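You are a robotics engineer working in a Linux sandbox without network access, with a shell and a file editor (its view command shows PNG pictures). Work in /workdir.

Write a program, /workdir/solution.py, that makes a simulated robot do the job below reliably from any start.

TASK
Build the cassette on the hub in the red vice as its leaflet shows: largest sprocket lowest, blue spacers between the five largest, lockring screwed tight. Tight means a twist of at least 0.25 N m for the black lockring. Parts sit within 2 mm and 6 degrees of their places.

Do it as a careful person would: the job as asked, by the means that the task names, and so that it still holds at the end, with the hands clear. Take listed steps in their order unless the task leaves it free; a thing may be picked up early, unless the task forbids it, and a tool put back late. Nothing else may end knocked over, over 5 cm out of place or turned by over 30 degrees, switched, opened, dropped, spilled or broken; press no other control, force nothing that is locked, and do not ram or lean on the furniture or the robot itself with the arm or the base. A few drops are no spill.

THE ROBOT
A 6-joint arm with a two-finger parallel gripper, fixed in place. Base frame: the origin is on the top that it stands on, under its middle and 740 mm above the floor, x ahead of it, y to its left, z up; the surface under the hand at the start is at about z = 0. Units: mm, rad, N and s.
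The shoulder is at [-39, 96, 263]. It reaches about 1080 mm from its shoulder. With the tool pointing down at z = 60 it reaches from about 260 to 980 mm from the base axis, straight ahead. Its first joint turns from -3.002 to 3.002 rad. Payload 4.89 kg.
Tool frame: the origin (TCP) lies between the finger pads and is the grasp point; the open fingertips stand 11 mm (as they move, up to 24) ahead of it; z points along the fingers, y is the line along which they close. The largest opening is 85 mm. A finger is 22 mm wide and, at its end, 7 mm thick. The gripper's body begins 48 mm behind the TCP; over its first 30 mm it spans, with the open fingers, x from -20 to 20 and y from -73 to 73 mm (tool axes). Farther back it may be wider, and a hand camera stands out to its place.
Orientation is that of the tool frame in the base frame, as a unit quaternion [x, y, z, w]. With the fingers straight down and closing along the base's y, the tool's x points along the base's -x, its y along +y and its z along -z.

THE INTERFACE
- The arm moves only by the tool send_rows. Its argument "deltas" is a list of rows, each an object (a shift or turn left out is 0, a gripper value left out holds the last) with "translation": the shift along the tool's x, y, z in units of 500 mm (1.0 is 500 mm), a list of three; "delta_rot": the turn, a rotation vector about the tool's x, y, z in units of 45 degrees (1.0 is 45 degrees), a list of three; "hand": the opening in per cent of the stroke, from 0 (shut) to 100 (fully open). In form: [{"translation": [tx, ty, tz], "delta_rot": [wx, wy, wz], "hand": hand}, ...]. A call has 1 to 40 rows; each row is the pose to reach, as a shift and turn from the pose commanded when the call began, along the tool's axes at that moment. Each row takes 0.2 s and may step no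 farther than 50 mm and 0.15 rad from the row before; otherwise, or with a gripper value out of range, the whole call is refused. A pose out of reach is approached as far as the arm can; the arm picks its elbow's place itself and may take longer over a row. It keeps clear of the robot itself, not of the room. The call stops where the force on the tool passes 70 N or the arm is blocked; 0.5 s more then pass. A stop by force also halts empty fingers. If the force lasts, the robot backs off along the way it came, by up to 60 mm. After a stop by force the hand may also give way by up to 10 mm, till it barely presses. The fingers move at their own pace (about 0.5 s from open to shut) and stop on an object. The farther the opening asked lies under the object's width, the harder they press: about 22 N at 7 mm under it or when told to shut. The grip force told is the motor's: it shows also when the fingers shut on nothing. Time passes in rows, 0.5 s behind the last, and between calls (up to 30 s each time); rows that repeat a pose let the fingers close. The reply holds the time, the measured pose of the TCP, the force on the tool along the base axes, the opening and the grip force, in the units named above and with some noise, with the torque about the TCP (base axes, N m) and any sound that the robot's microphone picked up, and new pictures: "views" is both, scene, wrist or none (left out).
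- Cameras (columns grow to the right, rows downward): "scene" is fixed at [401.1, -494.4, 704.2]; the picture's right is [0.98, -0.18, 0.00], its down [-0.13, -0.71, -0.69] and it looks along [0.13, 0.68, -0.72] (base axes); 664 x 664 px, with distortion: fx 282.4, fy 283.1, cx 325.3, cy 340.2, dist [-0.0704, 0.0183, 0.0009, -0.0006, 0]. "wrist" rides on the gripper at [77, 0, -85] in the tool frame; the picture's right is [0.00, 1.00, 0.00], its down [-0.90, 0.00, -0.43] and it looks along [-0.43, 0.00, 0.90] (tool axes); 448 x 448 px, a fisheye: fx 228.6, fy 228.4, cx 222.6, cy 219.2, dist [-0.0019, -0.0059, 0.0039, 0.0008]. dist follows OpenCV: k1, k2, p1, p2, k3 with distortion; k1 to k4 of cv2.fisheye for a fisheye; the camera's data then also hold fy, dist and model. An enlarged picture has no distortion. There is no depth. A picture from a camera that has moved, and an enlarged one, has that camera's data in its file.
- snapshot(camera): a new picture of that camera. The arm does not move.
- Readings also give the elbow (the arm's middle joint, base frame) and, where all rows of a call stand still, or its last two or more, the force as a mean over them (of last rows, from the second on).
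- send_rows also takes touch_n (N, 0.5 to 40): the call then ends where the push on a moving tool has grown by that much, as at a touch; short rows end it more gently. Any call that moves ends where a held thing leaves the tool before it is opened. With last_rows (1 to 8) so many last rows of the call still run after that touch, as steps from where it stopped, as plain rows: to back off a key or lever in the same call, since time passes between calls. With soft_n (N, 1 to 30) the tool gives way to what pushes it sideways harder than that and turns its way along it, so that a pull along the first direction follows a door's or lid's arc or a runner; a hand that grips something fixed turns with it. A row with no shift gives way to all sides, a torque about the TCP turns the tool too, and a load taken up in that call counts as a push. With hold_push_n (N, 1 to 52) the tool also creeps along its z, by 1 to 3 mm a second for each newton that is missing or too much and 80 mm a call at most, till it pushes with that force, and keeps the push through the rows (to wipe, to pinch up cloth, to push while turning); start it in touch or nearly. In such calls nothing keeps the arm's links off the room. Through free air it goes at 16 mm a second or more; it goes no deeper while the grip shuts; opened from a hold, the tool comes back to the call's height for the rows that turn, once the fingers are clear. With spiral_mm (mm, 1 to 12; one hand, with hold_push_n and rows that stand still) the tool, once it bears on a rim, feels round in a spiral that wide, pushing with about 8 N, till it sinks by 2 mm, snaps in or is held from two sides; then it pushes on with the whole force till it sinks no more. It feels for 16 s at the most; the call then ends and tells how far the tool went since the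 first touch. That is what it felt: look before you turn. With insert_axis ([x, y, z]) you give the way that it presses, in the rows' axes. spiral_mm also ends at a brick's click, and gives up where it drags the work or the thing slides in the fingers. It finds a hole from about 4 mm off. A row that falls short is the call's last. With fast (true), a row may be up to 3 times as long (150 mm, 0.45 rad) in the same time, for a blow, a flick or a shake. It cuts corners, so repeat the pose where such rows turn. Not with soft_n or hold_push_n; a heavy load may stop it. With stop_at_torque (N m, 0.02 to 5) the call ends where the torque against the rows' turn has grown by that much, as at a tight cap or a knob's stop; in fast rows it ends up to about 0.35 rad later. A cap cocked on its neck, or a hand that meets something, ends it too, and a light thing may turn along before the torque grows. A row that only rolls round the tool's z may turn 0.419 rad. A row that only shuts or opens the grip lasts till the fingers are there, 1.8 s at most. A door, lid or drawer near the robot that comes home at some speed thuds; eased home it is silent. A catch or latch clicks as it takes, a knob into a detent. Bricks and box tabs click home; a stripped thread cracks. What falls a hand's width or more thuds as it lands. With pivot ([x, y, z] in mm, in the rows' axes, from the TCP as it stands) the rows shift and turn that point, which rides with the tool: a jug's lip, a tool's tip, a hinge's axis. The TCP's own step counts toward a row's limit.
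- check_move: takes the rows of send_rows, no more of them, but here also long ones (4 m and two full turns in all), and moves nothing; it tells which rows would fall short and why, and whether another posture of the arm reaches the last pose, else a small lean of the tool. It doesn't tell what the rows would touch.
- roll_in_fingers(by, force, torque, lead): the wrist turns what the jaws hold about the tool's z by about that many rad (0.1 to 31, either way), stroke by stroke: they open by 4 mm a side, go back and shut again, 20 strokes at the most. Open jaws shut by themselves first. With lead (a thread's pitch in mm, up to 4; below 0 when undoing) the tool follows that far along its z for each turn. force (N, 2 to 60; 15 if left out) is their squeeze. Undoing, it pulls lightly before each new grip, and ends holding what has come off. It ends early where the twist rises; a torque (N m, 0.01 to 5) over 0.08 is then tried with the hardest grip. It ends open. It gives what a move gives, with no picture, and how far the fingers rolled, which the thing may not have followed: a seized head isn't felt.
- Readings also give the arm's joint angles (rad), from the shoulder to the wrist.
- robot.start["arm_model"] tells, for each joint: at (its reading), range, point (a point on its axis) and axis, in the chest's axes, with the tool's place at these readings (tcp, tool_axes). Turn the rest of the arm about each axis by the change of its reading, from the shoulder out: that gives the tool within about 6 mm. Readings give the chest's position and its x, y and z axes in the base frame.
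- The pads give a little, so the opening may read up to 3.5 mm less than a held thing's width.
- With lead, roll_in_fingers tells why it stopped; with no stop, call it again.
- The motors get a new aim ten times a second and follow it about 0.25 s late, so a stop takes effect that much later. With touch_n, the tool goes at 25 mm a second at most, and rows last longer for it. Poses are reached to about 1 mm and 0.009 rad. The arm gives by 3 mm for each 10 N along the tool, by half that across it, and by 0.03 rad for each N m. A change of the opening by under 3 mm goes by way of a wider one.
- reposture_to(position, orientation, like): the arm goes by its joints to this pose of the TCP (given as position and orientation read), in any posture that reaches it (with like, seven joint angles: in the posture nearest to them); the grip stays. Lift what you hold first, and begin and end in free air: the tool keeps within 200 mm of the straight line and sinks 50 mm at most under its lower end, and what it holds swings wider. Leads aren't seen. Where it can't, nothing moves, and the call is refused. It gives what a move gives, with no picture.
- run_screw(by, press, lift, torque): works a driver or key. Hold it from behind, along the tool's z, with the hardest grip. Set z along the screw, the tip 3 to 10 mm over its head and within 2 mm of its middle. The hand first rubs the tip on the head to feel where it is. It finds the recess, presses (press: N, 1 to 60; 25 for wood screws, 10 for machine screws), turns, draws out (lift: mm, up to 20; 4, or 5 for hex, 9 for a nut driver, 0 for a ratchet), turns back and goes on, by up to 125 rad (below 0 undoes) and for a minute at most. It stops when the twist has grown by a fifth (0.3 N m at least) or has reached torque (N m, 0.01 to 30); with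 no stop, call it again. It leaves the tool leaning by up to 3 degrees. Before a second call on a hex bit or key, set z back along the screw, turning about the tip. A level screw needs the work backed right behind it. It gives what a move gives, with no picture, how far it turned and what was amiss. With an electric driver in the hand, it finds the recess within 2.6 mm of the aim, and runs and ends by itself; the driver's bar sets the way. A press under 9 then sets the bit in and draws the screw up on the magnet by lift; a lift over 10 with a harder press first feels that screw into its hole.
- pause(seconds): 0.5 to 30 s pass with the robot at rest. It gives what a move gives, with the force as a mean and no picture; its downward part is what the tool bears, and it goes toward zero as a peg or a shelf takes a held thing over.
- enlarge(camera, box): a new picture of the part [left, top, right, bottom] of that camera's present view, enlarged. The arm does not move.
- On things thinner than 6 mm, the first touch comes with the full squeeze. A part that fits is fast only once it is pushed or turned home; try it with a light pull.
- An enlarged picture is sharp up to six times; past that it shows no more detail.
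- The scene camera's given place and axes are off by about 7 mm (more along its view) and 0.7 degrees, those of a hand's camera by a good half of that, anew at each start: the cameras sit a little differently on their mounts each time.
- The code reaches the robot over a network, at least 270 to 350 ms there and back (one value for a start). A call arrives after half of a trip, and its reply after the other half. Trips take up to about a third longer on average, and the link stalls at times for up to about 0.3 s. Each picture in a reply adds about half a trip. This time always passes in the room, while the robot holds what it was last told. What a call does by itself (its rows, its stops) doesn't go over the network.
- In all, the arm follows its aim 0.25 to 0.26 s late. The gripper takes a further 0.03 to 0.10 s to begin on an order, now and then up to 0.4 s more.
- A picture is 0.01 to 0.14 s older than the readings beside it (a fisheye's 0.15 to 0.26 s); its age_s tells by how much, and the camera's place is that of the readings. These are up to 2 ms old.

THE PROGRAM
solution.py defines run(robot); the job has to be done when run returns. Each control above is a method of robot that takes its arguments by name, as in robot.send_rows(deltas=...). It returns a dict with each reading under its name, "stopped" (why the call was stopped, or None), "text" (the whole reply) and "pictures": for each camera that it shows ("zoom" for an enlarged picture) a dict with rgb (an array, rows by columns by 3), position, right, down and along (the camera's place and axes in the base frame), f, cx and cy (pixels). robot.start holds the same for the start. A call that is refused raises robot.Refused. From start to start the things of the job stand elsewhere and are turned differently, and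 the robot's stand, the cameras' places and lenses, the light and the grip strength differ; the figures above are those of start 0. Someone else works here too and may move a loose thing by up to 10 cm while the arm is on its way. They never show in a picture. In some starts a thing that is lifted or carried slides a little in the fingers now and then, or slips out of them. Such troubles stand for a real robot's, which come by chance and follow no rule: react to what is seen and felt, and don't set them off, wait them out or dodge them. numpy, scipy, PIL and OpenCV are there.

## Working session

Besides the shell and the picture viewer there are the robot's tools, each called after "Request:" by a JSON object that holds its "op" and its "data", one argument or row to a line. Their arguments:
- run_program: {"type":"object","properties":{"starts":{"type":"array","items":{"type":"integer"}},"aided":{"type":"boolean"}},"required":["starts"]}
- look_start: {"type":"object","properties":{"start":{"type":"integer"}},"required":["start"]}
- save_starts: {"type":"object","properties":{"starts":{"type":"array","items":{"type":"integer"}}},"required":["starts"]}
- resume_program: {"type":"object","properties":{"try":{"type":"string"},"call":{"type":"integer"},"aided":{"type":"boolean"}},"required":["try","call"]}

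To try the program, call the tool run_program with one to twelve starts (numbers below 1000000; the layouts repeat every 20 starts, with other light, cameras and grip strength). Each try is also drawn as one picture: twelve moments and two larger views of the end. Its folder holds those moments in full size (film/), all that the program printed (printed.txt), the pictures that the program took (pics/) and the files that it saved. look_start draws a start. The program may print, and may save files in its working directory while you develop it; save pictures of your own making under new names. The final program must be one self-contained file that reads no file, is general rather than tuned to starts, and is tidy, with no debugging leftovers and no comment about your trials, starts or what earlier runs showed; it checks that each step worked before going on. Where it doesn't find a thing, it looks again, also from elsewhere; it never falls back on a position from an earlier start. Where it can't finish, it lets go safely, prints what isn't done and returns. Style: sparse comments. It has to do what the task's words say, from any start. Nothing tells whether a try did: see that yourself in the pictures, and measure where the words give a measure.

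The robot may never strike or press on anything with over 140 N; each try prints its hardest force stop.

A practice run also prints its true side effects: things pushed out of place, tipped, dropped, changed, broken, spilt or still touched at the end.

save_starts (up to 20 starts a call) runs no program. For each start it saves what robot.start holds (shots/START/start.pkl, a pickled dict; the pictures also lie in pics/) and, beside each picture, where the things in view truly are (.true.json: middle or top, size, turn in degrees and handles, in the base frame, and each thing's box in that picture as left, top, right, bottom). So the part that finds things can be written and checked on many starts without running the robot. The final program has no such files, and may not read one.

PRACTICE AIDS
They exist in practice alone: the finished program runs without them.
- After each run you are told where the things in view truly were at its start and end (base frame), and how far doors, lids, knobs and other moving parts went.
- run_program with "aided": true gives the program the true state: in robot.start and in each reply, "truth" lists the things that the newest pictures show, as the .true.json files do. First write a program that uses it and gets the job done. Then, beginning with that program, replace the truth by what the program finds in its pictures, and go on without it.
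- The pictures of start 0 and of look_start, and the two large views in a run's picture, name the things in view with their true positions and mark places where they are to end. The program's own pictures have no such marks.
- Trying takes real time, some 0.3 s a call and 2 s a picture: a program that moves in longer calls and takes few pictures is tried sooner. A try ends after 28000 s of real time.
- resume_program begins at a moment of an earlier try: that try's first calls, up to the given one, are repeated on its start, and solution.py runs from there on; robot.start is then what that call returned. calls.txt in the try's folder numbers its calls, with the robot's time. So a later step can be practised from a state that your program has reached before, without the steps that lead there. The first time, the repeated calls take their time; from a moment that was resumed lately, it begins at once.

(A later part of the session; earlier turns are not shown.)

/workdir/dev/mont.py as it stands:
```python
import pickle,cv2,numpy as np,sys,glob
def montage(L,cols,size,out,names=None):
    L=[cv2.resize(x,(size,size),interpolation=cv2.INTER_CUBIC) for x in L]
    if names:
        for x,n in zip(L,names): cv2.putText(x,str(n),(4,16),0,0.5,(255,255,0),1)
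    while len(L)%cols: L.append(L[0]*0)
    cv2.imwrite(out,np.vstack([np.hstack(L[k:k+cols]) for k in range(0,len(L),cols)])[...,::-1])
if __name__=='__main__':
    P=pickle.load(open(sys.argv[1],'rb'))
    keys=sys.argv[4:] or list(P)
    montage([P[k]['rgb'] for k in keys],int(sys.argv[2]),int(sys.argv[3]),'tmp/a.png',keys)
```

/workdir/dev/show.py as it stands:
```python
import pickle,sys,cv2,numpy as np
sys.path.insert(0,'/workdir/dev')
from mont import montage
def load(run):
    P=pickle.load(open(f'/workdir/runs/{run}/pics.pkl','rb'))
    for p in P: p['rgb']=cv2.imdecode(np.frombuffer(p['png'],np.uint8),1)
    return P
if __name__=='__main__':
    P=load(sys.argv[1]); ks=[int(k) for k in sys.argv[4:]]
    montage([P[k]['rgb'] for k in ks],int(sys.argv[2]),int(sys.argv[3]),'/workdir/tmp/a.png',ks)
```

Request:
{"op": "run_program", "data": {
  "starts": [0,2,4,9,11,14]
}}

```text
start 0: the program ran to its end; ended at 233 s after 153 calls; force stops 0; side effects: none; picture: runs/043_start0/film.png
truly, at the start (base frame, mm): eighteen-tooth sprocket middle [396.0, 68.0, 15.0], turned -13.0 degrees; sprocket spacer middle [789.0, 268.0, 15.0], turned -3.0 degrees; seventeen-tooth sprocket middle [420.0, 170.0, 15.0], turned -13.0 degrees; sprocket spacer middle [866.0, 119.0, 15.0], turned -3.0 degrees; sixteen-tooth sprocket middle [444.0, 270.0, 15.0], turned -13.0 degrees; sprocket spacer middle [870.0, 194.0, 15.0], turned -3.0 degrees; fifteen-tooth sprocket middle [493.0, 45.0, 15.0], turned -13.0 degrees; sprocket spacer middle [874.0, 268.0, 15.0], turned -3.0 degrees; fourteen-tooth sprocket middle [517.0, 147.0, 15.0], turned -13.0 degrees; thirteen-tooth sprocket middle [541.0, 247.0, 16.0], turned -13.0 degrees; twelve-tooth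 sprocket middle [781.0, 133.0, 16.0], turned -3.0 degrees; black lockring middle [755.0, 385.0, 7.0], turned 18.0 degrees; leaflet middle [75.0, 542.0, 133.0], turned 0.0 degrees; ball ring middle [280.0, 348.0, 8.0], turned 0.0 degrees; leaflet middle [551.0, 533.0, 133.0], turned 1.0 degrees; large ball cage middle [185.0, 383.0, 3.0], turned 0.0 degrees
truly, at the end (base frame, mm): eighteen-tooth sprocket middle [396.0, 68.0, 15.0], turned -13.0 degrees; sprocket spacer middle [789.0, 268.0, 15.0], turned -3.0 degrees; seventeen-tooth sprocket middle [420.0, 170.0, 15.0], turned -13.0 degrees; sprocket spacer middle [866.0, 119.0, 15.0], turned -3.0 degrees; sixteen-tooth sprocket middle [444.0, 270.0, 15.0], turned -13.0 degrees; sprocket spacer middle [870.0, 194.0, 15.0], turned -3.0 degrees; fifteen-tooth sprocket middle [493.0, 45.0, 15.0], turned -13.0 degrees; sprocket spacer middle [874.0, 268.0, 15.0], turned -3.0 degrees; fourteen-tooth sprocket middle [661.0, -7.0, 1.0], turned -13.0 degrees; thirteen-tooth sprocket middle [541.0, 247.0, 16.0], turned -13.0 degrees; twelve-tooth sprocket middle [781.0, 133.0, 16.0], turned -3.0 degrees; black lockring middle [755.0, 385.0, 7.0], turned 18.0 degrees; sprocket rest middle [469.0, 159.0, 7.0], turned -13.0 degrees; spacer rest middle [827.0, 196.0, 7.0], turned -3.0 degrees; chain box middle [980.0, -52.0, 14.0], turned 93.0 degrees; puncture kit middle [990.0, 73.0, 11.0], turned 86.0 degrees
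Stopped: end of the drill. Not fitted:

start 2: the program ran to its end; ended at 362 s after 195 calls; force stops 0; side effects: none; picture: runs/043_start2/film.png
truly, at the start (base frame, mm): eighteen-tooth sprocket middle [249.0, 405.0, 15.0], turned 45.0 degrees; sprocket spacer middle [383.0, 676.0, 15.0], turned 18.0 degrees; seventeen-tooth sprocket middle [174.0, 479.0, 15.0], turned 45.0 degrees; sprocket spacer middle [509.0, 565.0, 15.0], turned 18.0 degrees; sixteen-tooth sprocket middle [101.0, 551.0, 15.0], turned 45.0 degrees; sprocket spacer middle [486.0, 636.0, 15.0], turned 18.0 degrees; fifteen-tooth sprocket middle [319.0, 476.0, 15.0], turned 45.0 degrees; sprocket spacer middle [462.0, 707.0, 15.0], turned 18.0 degrees; fourteen-tooth sprocket middle [245.0, 550.0, 15.0], turned 45.0 degrees; thirteen-tooth sprocket middle [171.0, 622.0, 16.0], turned 45.0 degrees; twelve-tooth sprocket middle [425.0, 547.0, 16.0], turned 18.0 degrees; black lockring middle [324.0, 764.0, 7.0], turned 107.0 degrees; sprocket rest middle [210.0, 514.0, 7.0], turned 45.0 degrees; spacer rest middle [445.0, 623.0, 7.0], turned 18.0 degrees; gear ring middle [15.0, 380.0, 15.0], turned 45.0 degrees; planet cage middle [79.0, 316.0, 14.0], turned 45.0 degrees
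truly, at the end (base frame, mm): eighteen-tooth sprocket middle [249.0, 405.0, 15.0], turned 45.0 degrees; sprocket spacer middle [383.0, 676.0, 15.0], turned 18.0 degrees; seventeen-tooth sprocket middle [174.0, 479.0, 15.0], turned 45.0 degrees; sprocket spacer middle [509.0, 565.0, 15.0], turned 18.0 degrees; sixteen-tooth sprocket middle [101.0, 551.0, 15.0], turned 45.0 degrees; sprocket spacer middle [486.0, 636.0, 15.0], turned 18.0 degrees; fifteen-tooth sprocket middle [319.0, 476.0, 15.0], turned 45.0 degrees; sprocket spacer middle [460.0, 404.0, 2.0], turned 24.0 degrees; fourteen-tooth sprocket middle [245.0, 550.0, 15.0], turned 45.0 degrees; thirteen-tooth sprocket middle [171.0, 622.0, 16.0], turned 45.0 degrees; twelve-tooth sprocket middle [425.0, 547.0, 16.0], turned 18.0 degrees; black lockring middle [324.0, 764.0, 7.0], turned 107.0 degrees; spacer rest middle [445.0, 623.0, 7.0], turned 18.0 degrees; sprocket rest middle [210.0, 514.0, 7.0], turned 45.0 degrees; chain box middle [729.0, 656.0, 14.0], turned 138.0 degrees; planet cage middle [79.0, 316.0, 14.0], turned 45.0 degrees
Stopped: end of the drill. Not fitted:

start 4: the program ran to its end; ended at 225 s after 152 calls; force stops 0; side effects: none; picture: runs/043_start4/film.png
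truly, at the start (base frame, mm): eighteen-tooth sprocket middle [318.0, 403.0, 15.0], turned 67.0 degrees; sprocket spacer middle [382.0, 718.0, 15.0], turned 23.0 degrees; seventeen-tooth sprocket middle [222.0, 445.0, 15.0], turned 67.0 degrees; sprocket spacer middle [516.0, 618.0, 15.0], turned 23.0 degrees; sixteen-tooth sprocket middle [127.0, 485.0, 15.0], turned 67.0 degrees; sprocket spacer middle [487.0, 687.0, 15.0], turned 23.0 degrees; fifteen-tooth sprocket middle [357.0, 495.0, 15.0], turned 67.0 degrees; sprocket spacer middle [458.0, 756.0, 15.0], turned 23.0 degrees; fourteen-tooth sprocket middle [261.0, 537.0, 15.0], turned 67.0 degrees; thirteen-tooth sprocket middle [166.0, 577.0, 16.0], turned 67.0 degrees; twelve-tooth sprocket middle [434.0, 594.0, 16.0], turned 23.0 degrees; black lockring middle [315.0, 822.0, 7.0], turned -50.0 degrees
truly, at the end (base frame, mm): eighteen-tooth sprocket middle [318.0, 403.0, 15.0], turned 67.0 degrees; sprocket spacer middle [382.0, 718.0, 15.0], turned 23.0 degrees; seventeen-tooth sprocket middle [222.0, 445.0, 15.0], turned 67.0 degrees; sprocket spacer middle [516.0, 618.0, 15.0], turned 23.0 degrees; sixteen-tooth sprocket middle [127.0, 485.0, 15.0], turned 67.0 degrees; sprocket spacer middle [487.0, 687.0, 15.0], turned 23.0 degrees; fifteen-tooth sprocket middle [357.0, 495.0, 15.0], turned 67.0 degrees; sprocket spacer middle [458.0, 756.0, 15.0], turned 23.0 degrees; fourteen-tooth sprocket middle [522.0, 470.0, 1.0], turned 68.0 degrees; thirteen-tooth sprocket middle [166.0, 577.0, 16.0], turned 67.0 degrees; twelve-tooth sprocket middle [434.0, 594.0, 16.0], turned 23.0 degrees; black lockring middle [315.0, 822.0, 7.0], turned -50.0 degrees; spacer rest middle [448.0, 670.0, 7.0], turned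 23.0 degrees; chain box middle [729.0, 656.0, 14.0], turned 138.0 degrees; sprocket rest middle [241.0, 491.0, 7.0], turned 67.0 degrees; puncture kit middle [648.0, 752.0, 11.0], turned 131.0 degrees
Stopped: end of the drill. Not fitted:

start 9: the program ran to its end; ended at 231 s after 152 calls; force stops 0; side effects: none; picture: runs/043_start9/film.png
truly, at the start (base frame, mm): eighteen-tooth sprocket middle [278.0, 225.0, 15.0], turned -23.0 degrees; sprocket spacer middle [670.0, 267.0, 15.0], turned 9.0 degrees; seventeen-tooth sprocket middle [319.0, 322.0, 15.0], turned -23.0 degrees; sprocket spacer middle [776.0, 137.0, 15.0], turned 9.0 degrees; sixteen-tooth sprocket middle [359.0, 417.0, 15.0], turned -23.0 degrees; sprocket spacer middle [764.0, 211.0, 15.0], turned 9.0 degrees; fifteen-tooth sprocket middle [370.0, 186.0, 15.0], turned -23.0 degrees; sprocket spacer middle [753.0, 285.0, 15.0], turned 9.0 degrees; fourteen-tooth sprocket middle [411.0, 283.0, 15.0], turned -23.0 degrees; thirteen-tooth sprocket middle [451.0, 377.0, 16.0], turned -23.0 degrees; twelve-tooth sprocket middle [690.0, 134.0, 16.0], turned 9.0 degrees; black lockring middle [688.0, 447.0, 7.0], turned 16.0 degrees
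truly, at the end (base frame, mm): eighteen-tooth sprocket middle [516.0, 65.0, 1.0], turned -23.0 degrees; sprocket spacer middle [670.0, 267.0, 15.0], turned 9.0 degrees; seventeen-tooth sprocket middle [319.0, 322.0, 15.0], turned -23.0 degrees; sprocket spacer middle [776.0, 137.0, 15.0], turned 9.0 degrees; sixteen-tooth sprocket middle [359.0, 417.0, 15.0], turned -23.0 degrees; sprocket spacer middle [764.0, 211.0, 15.0], turned 9.0 degrees; fifteen-tooth sprocket middle [370.0, 186.0, 15.0], turned -23.0 degrees; sprocket spacer middle [753.0, 285.0, 15.0], turned 9.0 degrees; fourteen-tooth sprocket middle [411.0, 283.0, 15.0], turned -23.0 degrees; thirteen-tooth sprocket middle [451.0, 377.0, 16.0], turned -23.0 degrees; twelve-tooth sprocket middle [690.0, 134.0, 16.0], turned 9.0 degrees; black lockring middle [688.0, 447.0, 7.0], turned 16.0 degrees; spacer rest middle [722.0, 204.0, 7.0], turned 9.0 degrees; sprocket rest middle [365.0, 302.0, 7.0], turned -23.0 degrees; chain box middle [880.0, -2.0, 14.0], turned 93.0 degrees; planet cage middle [180.0, 218.0, 14.0], turned 0.0 degrees
Stopped: end of the drill. Not fitted:

start 11: the program ran to its end; ended at 218 s after 153 calls; force stops 0; side effects: none; picture: runs/043_start11/film.png
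truly, at the start (base frame, mm): eighteen-tooth sprocket middle [349.0, 146.0, 15.0], turned 3.0 degrees; sprocket spacer middle [780.0, 269.0, 16.0], turned -35.0 degrees; seventeen-tooth sprocket middle [343.0, 251.0, 15.0], turned 3.0 degrees; sprocket spacer middle [768.0, 102.0, 16.0], turned -35.0 degrees; sixteen-tooth sprocket middle [337.0, 354.0, 15.0], turned 3.0 degrees; sprocket spacer middle [811.0, 163.0, 16.0], turned -35.0 degrees; fifteen-tooth sprocket middle [449.0, 152.0, 15.0], turned 3.0 degrees; sprocket spacer middle [853.0, 225.0, 16.0], turned -35.0 degrees; fourteen-tooth sprocket middle [443.0, 256.0, 15.0], turned 3.0 degrees; thirteen-tooth sprocket middle [437.0, 359.0, 16.0], turned 3.0 degrees; twelve-tooth sprocket middle [704.0, 158.0, 16.0], turned -35.0 degrees; black lockring middle [674.0, 383.0, 7.0], turned 162.0 degrees; leaflet middle [25.0, 542.0, 133.0], turned 0.0 degrees
truly, at the end (base frame, mm): eighteen-tooth sprocket middle [349.0, 146.0, 15.0], turned 3.0 degrees; sprocket spacer middle [780.0, 269.0, 16.0], turned -35.0 degrees; seventeen-tooth sprocket middle [343.0, 251.0, 15.0], turned 3.0 degrees; sprocket spacer middle [768.0, 102.0, 16.0], turned -35.0 degrees; sixteen-tooth sprocket middle [337.0, 354.0, 15.0], turned 3.0 degrees; sprocket spacer middle [811.0, 163.0, 16.0], turned -35.0 degrees; fifteen-tooth sprocket middle [449.0, 152.0, 15.0], turned 3.0 degrees; sprocket spacer middle [853.0, 225.0, 16.0], turned -35.0 degrees; fourteen-tooth sprocket middle [590.0, 2.0, 1.0], turned 5.0 degrees; thirteen-tooth sprocket middle [437.0, 359.0, 16.0], turned 3.0 degrees; twelve-tooth sprocket middle [704.0, 158.0, 16.0], turned -35.0 degrees; black lockring middle [674.0, 383.0, 7.0], turned 162.0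 degrees; spacer rest middle [775.0, 187.0, 7.0], turned -35.0 degrees; sprocket rest middle [393.0, 254.0, 7.0], turned 3.0 degrees; chain box middle [930.0, -52.0, 14.0], turned 93.0 degrees; puncture kit middle [940.0, 73.0, 11.0], turned 86.0 degrees
Stopped: end of the drill. Not fitted:

start 14: the program ran to its end; ended at 226 s after 152 calls; force stops 0; side effects: none; picture: runs/043_start14/film.png
truly, at the start (base frame, mm): eighteen-tooth sprocket middle [355.0, 153.0, 15.0], turned -6.0 degrees; sprocket spacer middle [706.0, 296.0, 16.0], turned -21.0 degrees; seventeen-tooth sprocket middle [366.0, 258.0, 15.0], turned -6.0 degrees; sprocket spacer middle [734.0, 131.0, 16.0], turned -21.0 degrees; sixteen-tooth sprocket middle [376.0, 360.0, 15.0], turned -6.0 degrees; sprocket spacer middle [761.0, 201.0, 16.0], turned -21.0 degrees; fifteen-tooth sprocket middle [455.0, 144.0, 15.0], turned -6.0 degrees; sprocket spacer middle [787.0, 271.0, 16.0], turned -21.0 degrees; fourteen-tooth sprocket middle [465.0, 248.0, 15.0], turned -6.0 degrees; thirteen-tooth sprocket middle [475.0, 351.0, 16.0], turned -6.0 degrees; twelve-tooth sprocket middle [658.0, 170.0, 16.0], turned -21.0 degrees; black lockring middle [623.0, 394.0, 7.0], turned -112.0 degrees; sprocket rest middle [416.0, 253.0, 7.0], turned -6.0 degrees; planet cage middle [229.0, 168.0, 14.0], turned 0.0 degrees
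truly, at the end (base frame, mm): eighteen-tooth sprocket middle [355.0, 153.0, 15.0], turned -6.0 degrees; sprocket spacer middle [706.0, 296.0, 16.0], turned -21.0 degrees; seventeen-tooth sprocket middle [366.0, 258.0, 15.0], turned -6.0 degrees; sprocket spacer middle [734.0, 131.0, 16.0], turned -21.0 degrees; sixteen-tooth sprocket middle [376.0, 360.0, 15.0], turned -6.0 degrees; sprocket spacer middle [761.0, 201.0, 16.0], turned -21.0 degrees; fifteen-tooth sprocket middle [455.0, 144.0, 15.0], turned -6.0 degrees; sprocket spacer middle [787.0, 271.0, 16.0], turned -21.0 degrees; fourteen-tooth sprocket middle [573.0, 62.0, 1.0], turned -7.0 degrees; thirteen-tooth sprocket middle [475.0, 351.0, 16.0], turned -6.0 degrees; twelve-tooth sprocket middle [658.0, 170.0, 16.0], turned -21.0 degrees; black lockring middle [623.0, 394.0, 7.0], turned -112.0 degrees; spacer rest middle [721.0, 216.0, 7.0], turned -21.0 degrees; sprocket rest middle [416.0, 253.0, 7.0], turned -6.0 degrees; planet cage middle [229.0, 168.0, 14.0], turned 0.0 degrees; puncture kit middle [939.0, 73.0, 11.0], turned 86.0 degrees
Stopped: end of the drill. Not fitted:
```

```bash
cd /workdir; for d in runs/043_*; do echo $d; grep -h "TRIAL" $d/log.txt; done; sed -n 20,60p runs/043_start0/log.txt
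```

```text
runs/043_start0
TRIAL 14 19 0 0.5 lift -2.9 19.4 0.0 5.5 19.4 0.1 0.17 0.73 [pic 19]
TRIAL 14 15 0 0.5 lift -3.3 14.3 0.1 2.2 14.6 0.2 0.16 0.76 [pic 23]
TRIAL 14 26 1.2 0 lift -3.3 25.9 0.0 6.2 25.9 0.0 0.2 0.77 [pic 27]
TRIAL 14 26 0 0.5 lift -3.2 25.6 0.2 4.7 25.6 0.0 0.15 0.76 [pic 31]
TRIAL 14 19 1.2 0.5 lift -3.1 19.3 0.0 4.8 19.3 0.0 0.19 0.74 [pic 35]
TRIAL 14 19 0 0 lift -3.1 18.7 0.0 3.6 19.2 0.1 0.17 0.74 [pic 39]
TRIAL 14 26 0 0 lift -3.4 25.8 0.1 4.7 25.9 0.1 0.16 0.75 [pic 43]
TRIAL 14 19 1.2 0 lift -3.2 18.9 0.1 5.4 18.9 0.0 0.15 0.72
runs/043_start11
TRIAL 14 15 0 0.5 lift -2.7 14.7 0.0 3.5 15.0 0.1 0.17 0.74 [pic 19]
TRIAL 14 15 1.2 0.5 lift -2.9 14.5 0.0 5.8 14.8 0.0 0.2 0.74 [pic 23]
TRIAL 14 19 0 0 lift -2.5 18.1 0.0 4.2 18.7 0.0 0.15 0.73 [pic 27]
TRIAL 14 19 1.2 0.5 lift -2.7 18.7 0.1 7.8 19.2 0.1 0.22 0.74 [pic 31]
TRIAL 14 26 0 0.5 lift -2.6 26.0 0.1 4.1 26.2 0.1 0.17 0.79 [pic 35]
TRIAL 14 26 1.2 0 lift -2.7 26.3 0.0 9.0 26.3 0.1 0.19 0.77 [pic 39]
TRIAL 14 15 0 0 lift -2.6 14.7 0.2 3.8 15.1 0.1 0.18 0.74 [pic 43]
TRIAL 14 26 0 0 lift -2.7 25.6 0.0 4.0 25.6 0.1 0.18 0.79
runs/043_start14
TRIAL 14 26 0 0 lift -2.3 25.7 0.1 4.7 26.2 0.0 0.16 0.77 [pic 19]
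TRIAL 14 19 0 0.5 lift -2.3 19.0 0.1 4.8 19.0 0.0 0.15 0.74 [pic 23]
TRIAL 14 26 0 0.5 lift -2.8 26.1 0.1 5.4 26.1 0.1 0.17 0.76 [pic 27]
TRIAL 14 19 0 0 lift -2.1 18.5 0.0 4.4 18.7 0.1 0.16 0.71 [pic 31]
TRIAL 14 15 1.2 0 lift -2.1 14.7 0.1 5.6 14.7 0.1 0.15 0.74 [pic 35]
TRIAL 14 15 1.2 0.5 lift -2.3 14.6 0.1 5.2 14.6 0.1 0.17 0.73 [pic 39]
TRIAL 14 15 0 0.5 lift -2.2 15.2 0.0 4.1 15.2 0.1 0.14 0.73 [pic 43]
TRIAL 14 19 1.2 0.5 lift -2.3 19.0 0.1 6.5 19.0 0.0 0.17 0.74
runs/043_start2
TRIAL 0 15 0 0.5 lift -3.8 15.2 0.1 0.2 15.2 0.1 0.12 0.75 [pic 19]
TRIAL 0 19 0 0 OK -3.8 18.9 0.1 0.4 18.9 0.0 0.53 0.23 18.9 tilt 3.4 0.53 [pic 24]
TRIAL 0 15 1.2 0 OK -3.8 14.5 0.1 3.4 14.5 0.1 0.49 0.19 14.5 tilt 4.1 0.53 [pic 29]
TRIAL 0 19 1.2 0 OK -4.2 18.7 0.0 2.5 18.7 0.1 0.6 0.22 18.7 tilt 1.0 0.57 [pic 34]
TRIAL 0 15 0 0 OK -3.7 14.4 0.1 0.0 14.4 0.2 0.6 0.17 14.4 tilt 0.7 0.59 [pic 39]
TRIAL 0 26 1.2 0.5 OK -3.9 27.1 0.1 0.7 27.1 0.2 0.59 0.21 27.1 tilt 0.5 0.58 [pic 44]
TRIAL 0 19 1.2 0.5 OK -4.0 19.2 0.1 3.1 19.2 0.1 0.59 0.21 19.2 tilt 1.1 0.41 [pic 49]
TRIAL 0 26 0 0.5 OK -3.8 27.2 0.0 1.1 27.2 0.1 0.62 0.1 27.2 tilt 1.3 0.61
runs/043_start4
TRIAL 14 26 1.2 0 lift -2.7 25.9 0.1 6.0 25.9 0.1 0.14 0.76 [pic 19]
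TRIAL 14 15 0 0 lift -2.3 14.9 0.0 2.3 14.9 0.2 0.18 0.73 [pic 23]
TRIAL 14 19 1.2 0 lift -2.6 18.6 0.1 5.4 19.3 0.0 0.15 0.72 [pic 27]
TRIAL 14 26 1.2 0.5 lift -2.7 25.9 0.0 6.8 25.9 0.1 0.12 0.74 [pic 31]
TRIAL 14 19 0 0.5 lift -2.5 18.8 0.0 4.6 19.3 0.1 0.21 0.73 [pic 35]
TRIAL 14 26 0 0 lift -2.6 25.6 0.1 4.0 25.6 0.1 0.15 0.74 [pic 39]
TRIAL 14 19 0 0 lift -2.5 19.1 0.1 4.4 19.4 0.0 0.15 0.73 [pic 43]
TRIAL 14 15 0 0.5 lift -2.8 15.1 0.1 3.1 15.1 0.0 0.17 0.76
runs/043_start9
TRIAL 18 26 1.2 0 lift -2.2 25.6 0.2 6.8 25.6 0.0 0.18 0.83 [pic 19]
TRIAL 18 19 1.2 0.5 lift -2.3 18.9 0.0 6.5 18.9 0.0 0.16 0.84 [pic 23]
TRIAL 18 19 0 0 lift -2.4 18.8 0.1 4.5 18.7 0.0 0.13 0.79 [pic 27]
TRIAL 18 15 0 0 lift -2.4 15.0 0.1 4.1 15.4 0.1 0.19 0.8 [pic 31]
TRIAL 18 15 1.2 0.5 lift -2.2 14.0 0.1 6.0 14.5 0.0 0.13 0.81 [pic 35]
TRIAL 18 19 1.2 0 lift -2.4 18.4 0.1 4.3 19.3 0.1 0.15 0.79 [pic 39]
TRIAL 18 19 0 0.5 lift -2.6 18.9 0.1 4.7 19.1 0.1 0.15 0.82 [pic 43]
TRIAL 18 26 1.2 0.5 lift -2.4 25.4 0.0 7.0 25.4 0.1 0.19 0.78
seen [('18', [(396, 67), (421, 170)]), ('sp', [(867, 117), (871, 192), (790, 266), (875, 266)]), ('17', [(420, 169), (397, 65)]), ('16', [(444, 269), (494, 42)]), ('15', [(494, 44), (519, 144)]), ('14', [(517, 145), (786, 128)]), ('13', [(541, 246), (505, 96)]), ('12', [(783, 131), (508, 95)]), ('lo', [(753, 380)])]
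 spot [(141.34002685546875, array([660.,  -8.,   0.]))]
== 14-tooth sprocket call 33 t 53.8 [pic 13]
 inspect 14-tooth sprocket [516.88 146.58  17.91] -13.4 0.9 0.94
  aside -4.9
 plan 76.6 0 rails 77.1 merit 16.77 clear 64.42 [pic 14]
 again [517.89 146.3   16.96] -13.5 0.7 0.94
 down [-0.19 -0.38  0.6 ] True
 gripped 57.9 57.59 17.2 [ 0.16  0.36 10.93] [-0.5, 0.3, -0.1]
   stopped: stopped in row 9: the force on the tool changed by as much a [660.2  -6.9  20.5] [0.1, 0.1, 0.5] [pic 15]
 inspect 14-tooth sprocket [660.52  -6.64   3.67] -13.3 0.1 1.0 [pic 16]
   stopped: stopped in row 6: the force on the tool changed by as much a [660.4  -7.2  24.2] [0.1, 0.3, 0.1] [pic 17] [pic 18]
TRIAL 14 19 0 0.5 lift -2.9 19.4 0.0 5.5 19.4 0.1 0.17 0.73 [pic 19]
 inspect 14-tooth sprocket [660.37  -6.48   4.09] -13.3 0.0 1.0 [pic 20]
   stopped: stopped in row 6: the force on the tool changed by as much a [660.9  -6.2  24.1] [-0.1, -0.3, 0.5] [pic 21] [pic 22]
TRIAL 14 15 0 0.5 lift -3.3 14.3 0.1 2.2 14.6 0.2 0.16 0.76 [pic 23]
 inspect 14-tooth sprocket [660.61  -5.74   3.59] -13.2 0.1 1.0 [pic 24]
   stopped: stopped in row 6: the force on the tool changed by as much a [659.9  -6.   24.1] [-1.5, -0.1, 0.1] [pic 25] [pic 26]
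TRIAL 14 26 1.2 0 lift -3.3 25.9 0.0 6.2 25.9 0.0 0.2 0.77 [pic 27]
 inspect 14-tooth sprocket [661.03  -6.48   4.06] -13.1 0.1 1.0 [pic 28]
   stopped: stopped in row 6: the force on the tool changed by as much a [660.2  -5.4  24.1] [0.6, 0.2, 0.1] [pic 29] [pic 30]
TRIAL 14 26 0 0.5 lift -3.2 25.6 0.2 4.7 25.6 0.0 0.15 0.76 [pic 31]
 inspect 14-tooth sprocket [661.02  -6.13   4.07] -13.2 0.1 1.0 [pic 32]
   stopped: stopped in row 6: the force on the tool changed by as much a [660.   -6.9  24.2] [-0.2, 0.1, 0.5] [pic 33] [pic 34]
TRIAL 14 19 1.2 0.5 lift -3.1 19.3 0.0 4.8 19.3 0.0 0.19 0.74 [pic 35]
 inspect 14-tooth sprocket [660.88  -6.37   3.94] -13.1 0.1 1.0 [pic 36]
   stopped: stopped in row 5: the force on the tool changed by as much a [661.1  -7.1  24.1] [0.0, -0.1, -0.1] [pic 37] [pic 38]
TRIAL 14 19 0 0 lift -3.1 18.7 0.0 3.6 19.2 0.1 0.17 0.74 [pic 39]
 inspect 14-tooth sprocket [660.6   -6.81   4.17] -13.0 0.0 1.0 [pic 40]
   stopped: stopped in row 6: the force on the tool changed by as much a [661.   -7.4  24. ] [0.1, 0.6, -0.2] [pic 41] [pic 42]
TRIAL 14 26 0 0 lift -3.4 25.8 0.1 4.7 25.9 0.1 0.16 0.75 [pic 43]
 inspect 14-tooth sprocket [661.11  -6.75   3.67] -13.2 0.1 1.0 [pic 44]
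   stopped: stopped in row 6: the force on the tool changed by as much a [661.3  -6.3  24.1] [-0.2, -0.4, 0.7] [pic 45] [pic 46]
TRIAL 14 19 1.2 0 lift -3.2 18.9 0.1 5.4 18.9 0.0 0.15 0.72
```

```bash
cd /workdir; python3 - <<'E'
import sys; sys.path.insert(0,'dev')
from show import load
from mont import montage
A=load('043_start0'); B=load('043_start2')
ks=[(A,17),(A,21),(A,25),(A,37),(B,17),(B,21),(B,22),(B,41),(B,42)]
montage([p[k]['rgb'] for p,k in ks],3,440,'tmp/a.png',[k for p,k in ks])
E
```

```text
(no output)
```

View /workdir/tmp/a.png

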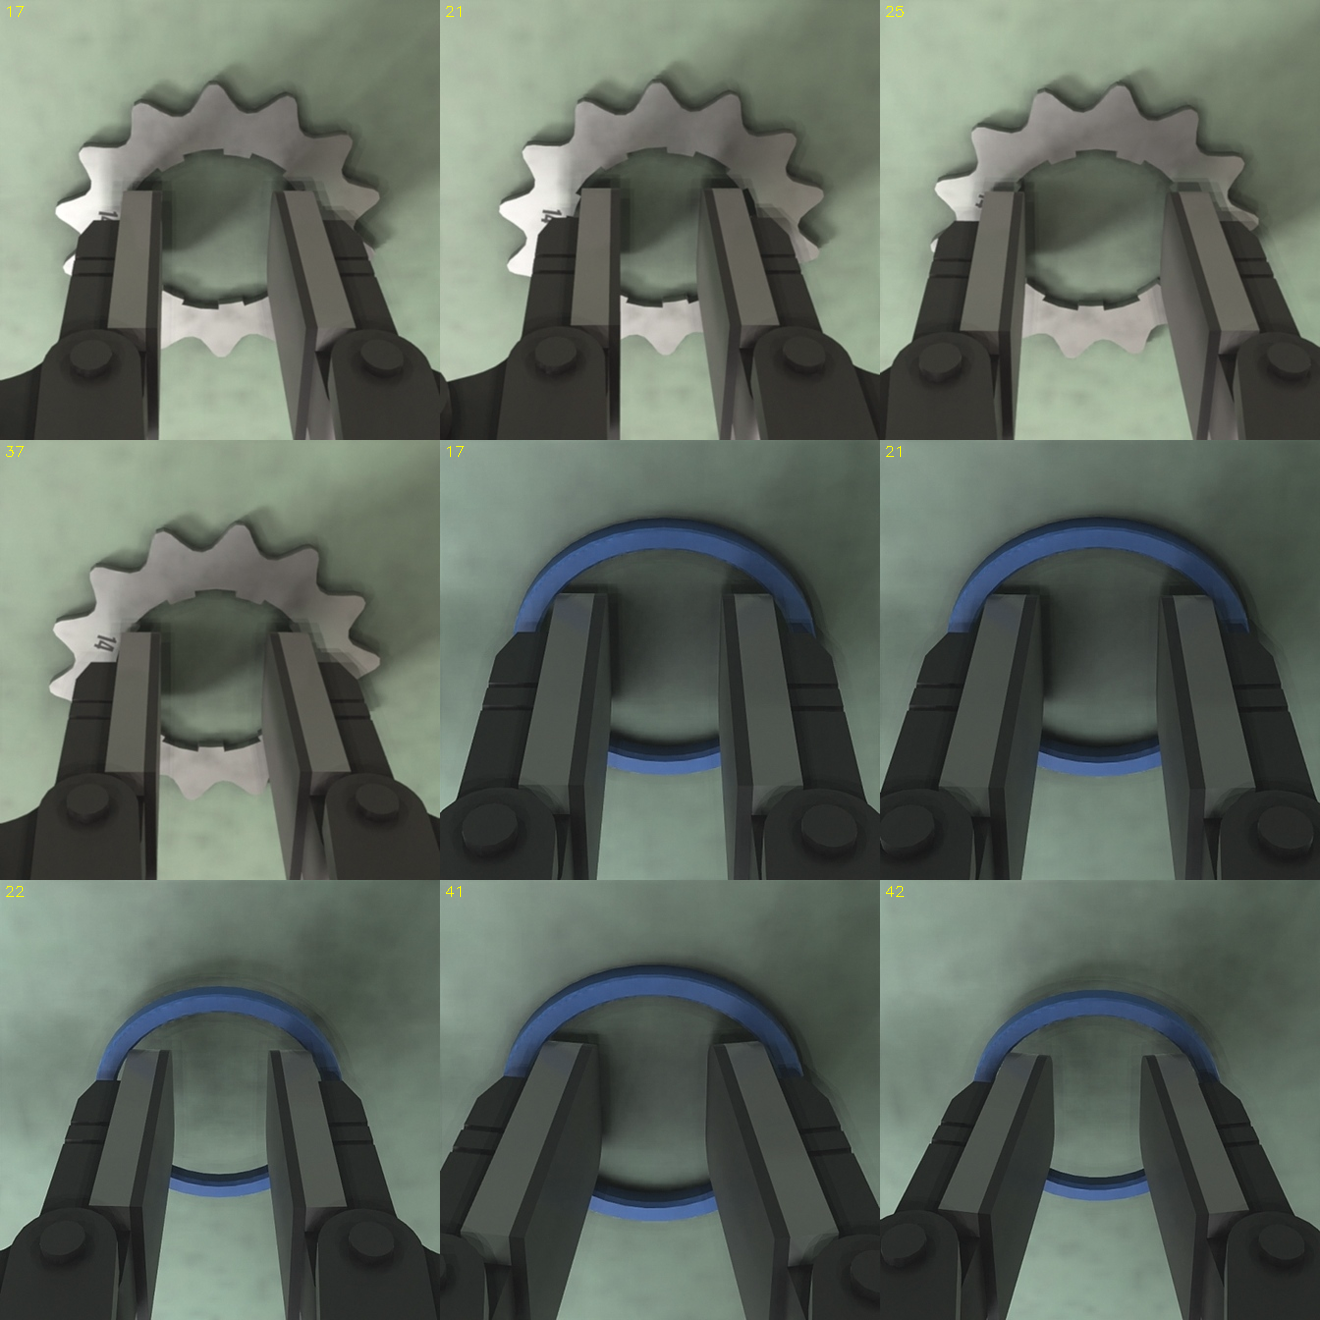

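```bash
cd /workdir; grep -l "slipped" runs/0[23][0-9]_*/printed.txt runs/04*/printed.txt | tr '\n' ' '; echo; for r in 030_start1003 036_start6; do echo $r; grep -B9 -A1 "MISHAP it slipped" runs/$r/log.txt | cut -c1-170 | head -14; done; for r in 032_start1012 042_start4014 042_start4019 042_start4032; do echo $r; python3 - $r <<'E'
import glob,json,sys,numpy as np
run=sys.argv[1]; out=[]
for f in sorted(glob.glob(f'runs/{run}/pics/*_zoom.json')):
    d=json.load(open(f)); p=np.array(d['position'])
    along=np.array(d['along']); down=np.array(d['down'])
    z=np.cos(.4449)*along-np.sin(.4449)*down
    x=-np.sin(.4449)*along-np.cos(.4449)*down
    tcp=p-77*x+84.2*z
    if tcp[2]<100: out.append(f"{f[-13:-10]}:{tcp.round(0).astype(int).tolist()}")
print(' '.join(out))
E
done
```

```text
runs/023_start121/printed.txt runs/023_start123/printed.txt runs/023_start126/printed.txt runs/023_start131/printed.txt runs/023_start134/printed.txt runs/023_start138/printed.txt runs/024_start121/printed.txt runs/024_start123/printed.txt runs/024_start126/printed.txt runs/024_start134/printed.txt runs/024_start138/printed.txt runs/028_start121/printed.txt runs/028_start134/printed.txt runs/028_start138/printed.txt runs/029_start121/printed.txt runs/029_start123/printed.txt runs/029_start126/printed.txt runs/029_start134/printed.txt runs/030_start1003/printed.txt runs/032_start1012/printed.txt runs/033_start3052/printed.txt runs/034_start0/printed.txt runs/034_start1/printed.txt runs/034_start11/printed.txt runs/034_start2/printed.txt runs/034_start3/printed.txt runs/034_start4/printed.txt runs/034_start8/printed.txt runs/034_start9/printed.txt runs/036_start12/printed.txt runs/036_start16/printed.txt runs/036_start17/printed.txt runs/036_start19/printed.txt runs/036_start2/printed.txt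 runs/036_start5/printed.txt runs/036_start6/printed.txt runs/036_start9/printed.txt runs/038_start0/printed.txt runs/038_start11/printed.txt runs/038_start14/printed.txt runs/038_start17/printed.txt runs/038_start2/printed.txt runs/038_start4/printed.txt runs/038_start5/printed.txt runs/038_start9/printed.txt runs/042_start4014/printed.txt runs/042_start4019/printed.txt runs/042_start4032/printed.txt 
030_start1003
 felt: top -1.99 lowest -1.79 xy [0.16 0.46] [-0.2, -0.7, 0.9] [pic 67]
 seated -1.6 yaw -0.5 tilt 2.3 0.62 144
== lockring call 239 t 398.1 [pic 68]
 inspect lockring [659.83 392.37  12.19] -5.1 2.7 0.85
 plan 100.0 0.2 rails None merit -8.71 clear 11.8 [pic 69]
 again [659.63 392.17  13.83] -5.4 0.8 0.67
 down [-0.69 -0.39 -0.53] True
 gripped 39.9 40.8 44.1 [ 2.02  0.55 16.49] [-1.1, -0.3, -0.8]
   stopped: stopped in row 8: the held thing left the tool; the commande [638.9 374.5 204. ] [-0.3, 0.5, 0.3]
MISHAP it slipped out [pic 70]
 inspect lockring [591.85 301.19 159.93] 1.1 17.8 0.37 [pic 71]
036_start6
 seated -0.58 yaw 0.1 tilt 0.0 0.93 158
== spacer call 52 t 98.2 [pic 18]
 inspect spacer [797.59  67.12  17.43] -0.1 0.5 0.83
  aside -8.62
 plan 286.0 0 rails 106.0 merit 15.6 clear 81.06 [pic 19]
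 again [798.    67.41  17.09] -0.6 1.0 0.68
 down [ 0.01  0.32 -0.37] True
 gripped 41.8 41.56 21.4 [ 0.03 -0.45 14.81] [0.7, -0.8, 0.6]
SABOTAGE 0 20.95
MISHAP it slipped out
== spacer call 68 t 124.5 [pic 20]
--
 seated -1.56 yaw 0.0 tilt 0.0 0.99 69
== 17-tooth sprocket call 87 t 157.9 [pic 25]
032_start1012
050:[282, 416, 48] 073:[548, 602, 57] 096:[194, 476, 50] 117:[469, 731, 57] 139:[110, 531, 50] 160:[509, 667, 57] 174:[400, 679, 56] 194:[337, 499, 53] 221:[509, 667, 57] 241:[250, 554, 54] 263:[265, 561, 54] 281:[265, 555, 54] 302:[170, 616, 57] 321:[471, 565, 59] 341:[353, 752, 54]
042_start4014
050:[354, 153, 50] 074:[734, 131, 58] 098:[367, 257, 50] 122:[762, 201, 56] 144:[375, 361, 52] 168:[706, 296, 61] 189:[453, 142, 51] 210:[786, 269, 58] 231:[467, 247, 52] 253:[476, 352, 57] 275:[659, 170, 59] 295:[622, 392, 54] 326:[582, 353, 45] 342:[594, -16, 46] 365:[591, -2, 49] 381:[723, -38, 46] 398:[722, -37, 55] 429:[668, 53, 53]
042_start4019
050:[177, 415, 48] 073:[548, 682, 59] 099:[123, 504, 49] 122:[483, 713, 57] 145:[70, 593, 50] 168:[385, 665, 57] 189:[262, 468, 52] 210:[414, 745, 57] 241:[332, 682, 49] 262:[334, 678, 50] 283:[339, 698, 47] 320:[338, 684, 49] 356:[338, 685, 49] 377:[333, 676, 49] 398:[208, 558, 51] 427:[154, 644, 57] 447:[503, 607, 59] 480:[307, 870, 53]
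042_start4032
049:[281, 417, 48] 073:[468, 730, 58] 096:[194, 475, 50] 118:[399, 681, 57] 140:[108, 533, 51] 162:[549, 604, 58] 184:[336, 498, 52] 206:[509, 666, 58] 236:[329, 571, 45] 255:[325, 574, 46] 285:[330, 571, 44] 306:[341, 577, 45] 335:[338, 571, 45] 355:[334, 578, 43] 375:[329, 573, 44] 395:[331, 576, 44] 415:[322, 572, 43]
```

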